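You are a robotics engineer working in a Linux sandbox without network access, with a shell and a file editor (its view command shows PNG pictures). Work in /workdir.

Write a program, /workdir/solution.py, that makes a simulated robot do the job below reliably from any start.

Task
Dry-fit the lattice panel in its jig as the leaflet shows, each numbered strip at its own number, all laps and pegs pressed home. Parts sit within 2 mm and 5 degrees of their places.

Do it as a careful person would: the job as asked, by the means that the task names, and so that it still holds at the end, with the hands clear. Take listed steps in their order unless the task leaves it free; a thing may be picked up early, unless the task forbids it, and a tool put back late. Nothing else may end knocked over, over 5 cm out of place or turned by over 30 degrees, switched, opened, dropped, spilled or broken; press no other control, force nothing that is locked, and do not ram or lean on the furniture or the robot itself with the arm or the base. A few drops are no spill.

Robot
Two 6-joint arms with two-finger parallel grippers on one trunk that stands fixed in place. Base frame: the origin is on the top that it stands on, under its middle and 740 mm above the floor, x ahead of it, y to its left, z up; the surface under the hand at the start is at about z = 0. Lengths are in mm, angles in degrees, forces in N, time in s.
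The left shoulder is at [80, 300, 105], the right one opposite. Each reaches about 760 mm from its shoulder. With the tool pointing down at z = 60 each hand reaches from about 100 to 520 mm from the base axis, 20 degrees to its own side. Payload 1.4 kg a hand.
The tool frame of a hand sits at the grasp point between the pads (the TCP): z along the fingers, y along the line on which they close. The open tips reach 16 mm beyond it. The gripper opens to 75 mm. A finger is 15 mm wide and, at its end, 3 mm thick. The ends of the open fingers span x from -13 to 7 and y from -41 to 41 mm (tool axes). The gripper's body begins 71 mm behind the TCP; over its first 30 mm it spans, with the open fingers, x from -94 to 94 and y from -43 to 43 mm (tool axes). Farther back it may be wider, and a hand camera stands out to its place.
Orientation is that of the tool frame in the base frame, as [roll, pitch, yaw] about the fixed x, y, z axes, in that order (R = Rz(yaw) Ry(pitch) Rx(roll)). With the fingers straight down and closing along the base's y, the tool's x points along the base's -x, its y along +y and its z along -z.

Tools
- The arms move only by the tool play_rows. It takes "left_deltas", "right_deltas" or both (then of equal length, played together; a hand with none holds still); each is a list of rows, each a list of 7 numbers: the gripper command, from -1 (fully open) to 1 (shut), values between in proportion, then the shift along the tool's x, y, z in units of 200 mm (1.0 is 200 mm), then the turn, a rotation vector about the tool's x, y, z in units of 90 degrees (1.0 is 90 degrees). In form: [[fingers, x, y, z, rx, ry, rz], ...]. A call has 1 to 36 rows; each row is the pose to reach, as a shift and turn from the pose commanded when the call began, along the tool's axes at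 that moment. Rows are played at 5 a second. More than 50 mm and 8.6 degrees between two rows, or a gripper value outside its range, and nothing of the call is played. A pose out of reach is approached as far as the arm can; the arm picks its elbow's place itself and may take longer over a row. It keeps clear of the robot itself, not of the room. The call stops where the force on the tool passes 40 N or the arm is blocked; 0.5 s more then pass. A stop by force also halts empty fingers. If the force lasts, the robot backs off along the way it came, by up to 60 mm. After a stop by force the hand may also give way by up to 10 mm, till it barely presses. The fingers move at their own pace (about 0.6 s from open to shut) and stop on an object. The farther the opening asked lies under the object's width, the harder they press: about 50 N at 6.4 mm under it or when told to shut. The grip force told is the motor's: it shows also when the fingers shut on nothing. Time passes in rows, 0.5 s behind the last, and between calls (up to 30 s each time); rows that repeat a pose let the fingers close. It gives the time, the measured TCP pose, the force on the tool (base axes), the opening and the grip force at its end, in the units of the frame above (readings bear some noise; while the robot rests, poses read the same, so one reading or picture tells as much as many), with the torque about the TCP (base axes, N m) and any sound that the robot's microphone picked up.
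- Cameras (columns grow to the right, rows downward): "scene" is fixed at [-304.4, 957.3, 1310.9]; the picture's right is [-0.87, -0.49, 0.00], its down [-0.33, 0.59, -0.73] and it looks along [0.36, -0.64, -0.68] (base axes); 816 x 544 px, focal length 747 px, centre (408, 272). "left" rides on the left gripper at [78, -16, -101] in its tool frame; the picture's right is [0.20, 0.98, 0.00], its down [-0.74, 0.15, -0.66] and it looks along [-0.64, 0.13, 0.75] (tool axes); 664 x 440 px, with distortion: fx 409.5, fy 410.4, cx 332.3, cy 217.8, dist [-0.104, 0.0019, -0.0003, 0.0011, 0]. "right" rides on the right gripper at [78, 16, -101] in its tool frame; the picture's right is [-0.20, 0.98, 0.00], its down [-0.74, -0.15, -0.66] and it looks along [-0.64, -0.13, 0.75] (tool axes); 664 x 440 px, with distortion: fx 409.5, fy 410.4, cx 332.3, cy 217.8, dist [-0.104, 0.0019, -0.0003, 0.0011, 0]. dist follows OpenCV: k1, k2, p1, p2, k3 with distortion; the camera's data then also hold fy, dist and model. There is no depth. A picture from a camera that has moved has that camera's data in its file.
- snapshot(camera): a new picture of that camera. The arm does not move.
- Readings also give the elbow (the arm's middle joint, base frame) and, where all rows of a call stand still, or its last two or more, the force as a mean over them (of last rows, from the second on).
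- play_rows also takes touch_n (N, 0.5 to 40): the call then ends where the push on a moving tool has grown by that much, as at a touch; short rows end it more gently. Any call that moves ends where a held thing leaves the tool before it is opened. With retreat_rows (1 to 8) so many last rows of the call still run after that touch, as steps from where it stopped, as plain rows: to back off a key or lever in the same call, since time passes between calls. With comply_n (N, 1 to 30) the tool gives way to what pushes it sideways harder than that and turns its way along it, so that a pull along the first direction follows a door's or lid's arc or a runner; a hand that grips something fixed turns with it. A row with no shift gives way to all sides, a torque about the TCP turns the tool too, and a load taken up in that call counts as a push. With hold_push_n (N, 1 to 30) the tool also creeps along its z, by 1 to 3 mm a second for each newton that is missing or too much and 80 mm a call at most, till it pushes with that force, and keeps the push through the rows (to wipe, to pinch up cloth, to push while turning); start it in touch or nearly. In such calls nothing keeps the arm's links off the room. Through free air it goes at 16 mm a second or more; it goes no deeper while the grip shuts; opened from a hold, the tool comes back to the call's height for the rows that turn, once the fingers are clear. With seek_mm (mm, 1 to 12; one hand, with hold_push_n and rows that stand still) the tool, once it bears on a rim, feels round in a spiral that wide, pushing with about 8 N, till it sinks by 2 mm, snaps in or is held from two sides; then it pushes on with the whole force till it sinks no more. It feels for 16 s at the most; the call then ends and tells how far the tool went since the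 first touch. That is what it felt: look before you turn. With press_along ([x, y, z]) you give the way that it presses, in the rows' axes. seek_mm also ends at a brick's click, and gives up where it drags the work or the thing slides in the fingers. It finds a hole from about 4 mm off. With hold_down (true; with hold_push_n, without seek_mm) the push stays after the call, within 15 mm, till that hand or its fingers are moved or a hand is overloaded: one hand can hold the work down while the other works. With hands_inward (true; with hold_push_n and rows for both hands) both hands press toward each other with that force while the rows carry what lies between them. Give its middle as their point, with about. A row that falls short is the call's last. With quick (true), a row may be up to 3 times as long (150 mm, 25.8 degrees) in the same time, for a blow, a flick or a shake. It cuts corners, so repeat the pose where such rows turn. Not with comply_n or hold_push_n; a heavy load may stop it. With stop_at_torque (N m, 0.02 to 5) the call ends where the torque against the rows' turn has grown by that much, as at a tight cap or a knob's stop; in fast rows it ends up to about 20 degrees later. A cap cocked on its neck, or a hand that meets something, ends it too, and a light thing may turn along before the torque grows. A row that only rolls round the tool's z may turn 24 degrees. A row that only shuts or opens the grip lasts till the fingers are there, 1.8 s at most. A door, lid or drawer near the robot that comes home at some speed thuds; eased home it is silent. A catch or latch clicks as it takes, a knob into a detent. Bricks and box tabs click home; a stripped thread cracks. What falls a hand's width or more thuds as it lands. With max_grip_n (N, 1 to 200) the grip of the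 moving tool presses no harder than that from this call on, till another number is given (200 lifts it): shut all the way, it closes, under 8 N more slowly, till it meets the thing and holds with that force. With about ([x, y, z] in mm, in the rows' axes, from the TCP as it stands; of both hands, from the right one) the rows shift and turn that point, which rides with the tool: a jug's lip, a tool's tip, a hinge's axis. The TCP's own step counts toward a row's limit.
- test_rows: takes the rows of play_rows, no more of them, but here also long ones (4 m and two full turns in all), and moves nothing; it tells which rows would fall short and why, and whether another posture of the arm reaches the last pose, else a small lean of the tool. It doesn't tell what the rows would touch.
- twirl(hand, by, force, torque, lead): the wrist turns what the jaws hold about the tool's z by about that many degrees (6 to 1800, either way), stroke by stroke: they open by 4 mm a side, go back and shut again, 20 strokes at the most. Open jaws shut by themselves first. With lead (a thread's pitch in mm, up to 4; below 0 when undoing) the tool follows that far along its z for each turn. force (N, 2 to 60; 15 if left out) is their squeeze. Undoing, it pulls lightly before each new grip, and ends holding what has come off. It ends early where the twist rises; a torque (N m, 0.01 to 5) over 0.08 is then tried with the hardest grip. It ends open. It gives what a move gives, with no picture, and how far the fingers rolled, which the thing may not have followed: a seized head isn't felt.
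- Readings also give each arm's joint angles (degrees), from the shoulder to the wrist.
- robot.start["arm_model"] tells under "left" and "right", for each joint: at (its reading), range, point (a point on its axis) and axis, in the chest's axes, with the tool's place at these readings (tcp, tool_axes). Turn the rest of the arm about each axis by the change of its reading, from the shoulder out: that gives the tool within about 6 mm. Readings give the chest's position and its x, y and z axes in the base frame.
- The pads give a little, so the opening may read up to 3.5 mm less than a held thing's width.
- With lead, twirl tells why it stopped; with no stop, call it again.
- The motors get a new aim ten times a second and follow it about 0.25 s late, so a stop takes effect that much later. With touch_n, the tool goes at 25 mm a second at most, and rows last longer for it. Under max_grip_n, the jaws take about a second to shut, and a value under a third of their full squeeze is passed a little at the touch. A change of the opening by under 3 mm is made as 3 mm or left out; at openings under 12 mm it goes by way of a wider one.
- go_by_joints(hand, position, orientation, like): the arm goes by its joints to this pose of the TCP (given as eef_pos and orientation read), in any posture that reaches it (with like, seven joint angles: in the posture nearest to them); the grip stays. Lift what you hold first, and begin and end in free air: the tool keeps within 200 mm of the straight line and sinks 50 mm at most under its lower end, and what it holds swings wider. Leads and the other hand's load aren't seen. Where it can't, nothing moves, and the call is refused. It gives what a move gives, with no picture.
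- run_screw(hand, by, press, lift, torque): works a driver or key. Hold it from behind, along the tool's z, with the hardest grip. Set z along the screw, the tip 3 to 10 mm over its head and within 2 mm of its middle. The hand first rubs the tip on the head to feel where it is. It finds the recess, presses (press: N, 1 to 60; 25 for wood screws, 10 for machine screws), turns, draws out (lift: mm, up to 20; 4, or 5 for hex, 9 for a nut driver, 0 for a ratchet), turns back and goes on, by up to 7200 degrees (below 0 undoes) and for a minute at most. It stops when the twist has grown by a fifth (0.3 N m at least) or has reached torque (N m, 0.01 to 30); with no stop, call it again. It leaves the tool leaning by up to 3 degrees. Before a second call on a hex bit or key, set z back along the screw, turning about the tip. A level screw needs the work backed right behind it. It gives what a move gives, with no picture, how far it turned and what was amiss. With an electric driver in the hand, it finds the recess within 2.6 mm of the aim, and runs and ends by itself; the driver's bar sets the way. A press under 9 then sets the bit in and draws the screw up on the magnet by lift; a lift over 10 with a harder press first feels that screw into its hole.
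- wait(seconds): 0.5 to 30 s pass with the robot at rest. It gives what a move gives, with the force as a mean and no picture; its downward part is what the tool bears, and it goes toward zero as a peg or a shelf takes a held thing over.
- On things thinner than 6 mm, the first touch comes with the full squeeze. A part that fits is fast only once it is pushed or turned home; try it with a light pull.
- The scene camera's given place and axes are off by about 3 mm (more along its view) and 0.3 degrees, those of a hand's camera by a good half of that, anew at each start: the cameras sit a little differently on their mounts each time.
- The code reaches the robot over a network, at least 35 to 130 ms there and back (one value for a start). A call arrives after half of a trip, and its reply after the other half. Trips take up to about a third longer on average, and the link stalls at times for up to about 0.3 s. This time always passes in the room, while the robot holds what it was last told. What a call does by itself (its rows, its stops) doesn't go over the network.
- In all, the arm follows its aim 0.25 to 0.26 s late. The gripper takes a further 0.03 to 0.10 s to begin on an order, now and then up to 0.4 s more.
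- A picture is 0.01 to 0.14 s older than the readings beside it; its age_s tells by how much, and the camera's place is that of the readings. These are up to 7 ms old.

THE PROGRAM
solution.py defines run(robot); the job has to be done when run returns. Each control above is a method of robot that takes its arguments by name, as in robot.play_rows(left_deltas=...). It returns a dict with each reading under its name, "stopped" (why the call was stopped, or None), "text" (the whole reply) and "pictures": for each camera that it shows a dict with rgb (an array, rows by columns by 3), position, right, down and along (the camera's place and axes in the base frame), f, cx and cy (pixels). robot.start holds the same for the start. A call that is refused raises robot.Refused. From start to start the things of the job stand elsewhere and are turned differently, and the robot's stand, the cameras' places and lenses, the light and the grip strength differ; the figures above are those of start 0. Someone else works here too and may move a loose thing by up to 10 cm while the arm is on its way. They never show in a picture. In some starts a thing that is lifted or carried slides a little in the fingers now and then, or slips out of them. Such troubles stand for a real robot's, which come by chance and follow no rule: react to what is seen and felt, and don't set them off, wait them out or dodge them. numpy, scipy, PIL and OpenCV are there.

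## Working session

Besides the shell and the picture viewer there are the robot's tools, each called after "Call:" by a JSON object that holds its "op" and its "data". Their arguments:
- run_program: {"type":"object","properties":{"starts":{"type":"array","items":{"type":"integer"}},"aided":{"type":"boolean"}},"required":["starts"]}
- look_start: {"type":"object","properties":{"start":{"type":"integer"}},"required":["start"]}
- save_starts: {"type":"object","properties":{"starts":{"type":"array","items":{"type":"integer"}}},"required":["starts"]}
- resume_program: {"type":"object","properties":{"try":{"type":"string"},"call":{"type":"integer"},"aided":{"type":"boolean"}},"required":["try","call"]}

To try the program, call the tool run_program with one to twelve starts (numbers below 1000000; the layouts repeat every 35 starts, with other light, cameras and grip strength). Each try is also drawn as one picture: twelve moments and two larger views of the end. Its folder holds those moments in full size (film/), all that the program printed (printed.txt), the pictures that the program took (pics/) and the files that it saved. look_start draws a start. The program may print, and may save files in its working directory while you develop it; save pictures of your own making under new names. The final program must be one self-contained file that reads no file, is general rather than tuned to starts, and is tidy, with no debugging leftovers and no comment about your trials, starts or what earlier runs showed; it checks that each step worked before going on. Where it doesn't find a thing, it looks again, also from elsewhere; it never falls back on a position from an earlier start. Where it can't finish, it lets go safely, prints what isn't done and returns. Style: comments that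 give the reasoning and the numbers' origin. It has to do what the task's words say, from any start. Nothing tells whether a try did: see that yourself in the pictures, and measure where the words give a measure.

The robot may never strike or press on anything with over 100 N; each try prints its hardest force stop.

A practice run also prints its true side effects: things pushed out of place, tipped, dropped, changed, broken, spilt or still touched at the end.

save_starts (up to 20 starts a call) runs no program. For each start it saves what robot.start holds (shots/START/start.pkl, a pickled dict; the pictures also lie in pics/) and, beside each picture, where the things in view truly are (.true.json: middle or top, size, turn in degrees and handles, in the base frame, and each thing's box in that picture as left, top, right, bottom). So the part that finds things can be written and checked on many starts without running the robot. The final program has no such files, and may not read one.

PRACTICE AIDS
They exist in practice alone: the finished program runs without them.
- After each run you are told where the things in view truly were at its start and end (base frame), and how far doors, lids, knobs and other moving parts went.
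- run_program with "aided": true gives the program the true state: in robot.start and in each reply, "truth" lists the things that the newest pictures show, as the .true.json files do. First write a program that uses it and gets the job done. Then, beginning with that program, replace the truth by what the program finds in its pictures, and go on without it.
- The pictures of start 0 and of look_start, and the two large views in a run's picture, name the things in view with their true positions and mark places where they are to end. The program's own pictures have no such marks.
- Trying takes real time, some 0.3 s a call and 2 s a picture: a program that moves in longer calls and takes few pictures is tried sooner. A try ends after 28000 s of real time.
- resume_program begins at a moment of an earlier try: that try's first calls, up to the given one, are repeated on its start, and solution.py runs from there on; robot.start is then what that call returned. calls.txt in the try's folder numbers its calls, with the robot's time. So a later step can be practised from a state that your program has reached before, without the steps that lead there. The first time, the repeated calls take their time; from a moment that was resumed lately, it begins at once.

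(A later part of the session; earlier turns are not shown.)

View /workdir/tmp/a.png

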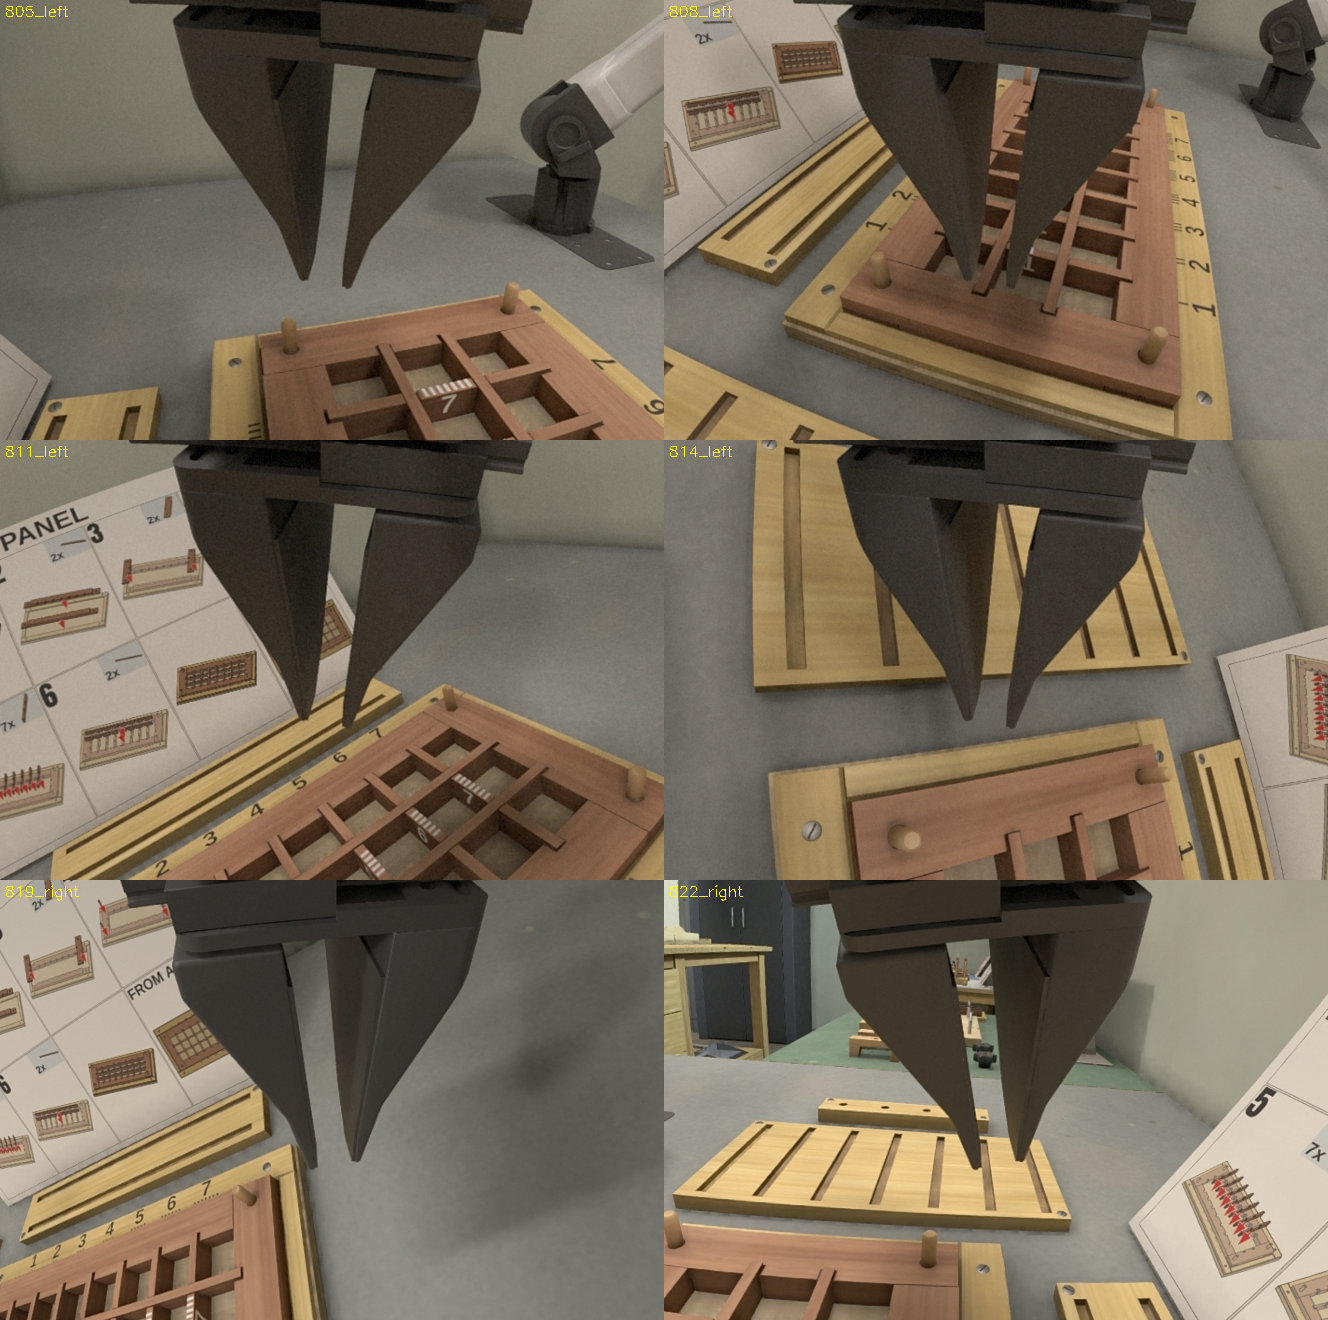

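```bash
cd /workdir && python3 -m py_compile solution.py && echo compiles; cmp solution.py runs/057_start149/solution.py && echo "same as run 057"; grep -nE "truth|open\(|imread|imwrite|np\.load|np\.save|pickle|TODO|DEBUG|debug|start [0-9]|trial|earlier run" solution.py; grep -n "print(" solution.py; grep -nE "^(import|from) " solution.py; for s in 146 147 148 149 150 151 152 153 154 155 156 157; do echo "== $s"; cat runs/057_start$s/printed.txt; done; for d in runs/056_start*; do echo "== $d"; cat $d/printed.txt; done
```

```text
compiles
same as run 057
785:        trials = self.z + np.vstack([0 * self.z, step * np.eye(len(self.z))])
786:        cameras = self.camera(q[:, None], heading[:, None], trials)
981:        trials = path + self.bearing(end) + shares * loads @ np.array(units) / self.STIFFNESS
982:        room = np.minimum(self.allowance(trials, self.gap), 4 * leeway(trials))
986:            aims = trials[allowed.argmax(0), np.arange(len(loads))]
1278:        trials = [np.exp(-(along[:, None] - bars - slip) ** 2 / (2 * .8 ** 2)).sum(1)
1280:        scores.append(max(np.corrcoef(profile, trial)[0, 1] for trial in trials))
1482:    trials = joints(pose((0, 0, height) + np.arange(0, 200, 10)[:, None] * inward) @ tool)
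1483:    usable = trials[:, 2] > LOWEST[2] + 3
1484:    return trials[usable.argmax()].clip(LOWEST + 3, HIGHEST - 3) if usable.any() else q
2472:                print(f'Trying again, as {trouble}.')
2735:                print(f'Setback: {trouble}.')
2761:                    print(f'Setback: {trouble}.')
2764:        print(f'Not done: {", ".join(undone)}.' if undone else 'The panel is fitted.')
2773:        print(f'Giving up: {trouble}.')
14:import itertools
16:import cv2
17:import numpy as np
18:from scipy.ndimage import maximum_filter1d
19:from scipy.spatial import ConvexHull
20:from scipy.spatial.transform import Rotation
== 146
Giving up: an arm's foot stands in the place of the near stile.
Not done: stile (far), stile (near), rail (right), rail (left), peg (far right), peg (near right), peg (far left), peg (near left), cross strip (1), cross strip (2), cross strip (3), cross strip (4), cross strip (5), cross strip (6), cross strip (7), long strip (far), long strip (near).
== 147
The panel is fitted.
== 148
Trying again, as the long strip is stuck 12 mm over its place.
Trying again, as the long strip is stuck 12 mm over its place.
Trying again, as the long strip is stuck 11 mm over its place.
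Setback: the long strip is stuck 12 mm over its place.
Setback: stopped in row 8 (right hand): the held thing left the tool; the commanded pose is now the measured one.
The panel is fitted.
== 149
The panel is fitted.
== 150
Setback: stopped in row 7 (right hand): the held thing left the tool; the commanded pose is now the measured one.
The panel is fitted.
== 151
Giving up: an arm's foot stands in the place of the near stile.
Not done: stile (far), stile (near), rail (right), rail (left), peg (far right), peg (near right), peg (far left), peg (near left), cross strip (1), cross strip (2), cross strip (3), cross strip (4), cross strip (5), cross strip (6), cross strip (7), long strip (far), long strip (near).
== 152
The panel is fitted.
== 153
The panel is fitted.
== 154
Setback: the cross strip is not where it was.
Setback: the cross strip is not where it was.
Setback: the cross strip is not where it was.
Setback: the cross strip is not where it was.
The panel is fitted.
== 155
The panel is fitted.
== 156
Setback: the rail is not where it was.
The panel is fitted.
== 157
Setback: stopped in row 8 (right hand): the held thing left the tool; the commanded pose is now the measured one.
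Trying again, as the rail has caught on a stile.
The panel is fitted.
== runs/056_start103
Setback: the left arm fell short of its aim.
Setback: the left arm fell short of its aim.
The panel is fitted.
== runs/056_start138
Trying again, as the rail has caught on a stile.
Setback: the left arm fell short of its aim.
Setback: the left arm fell short of its aim.
The panel is fitted.
```

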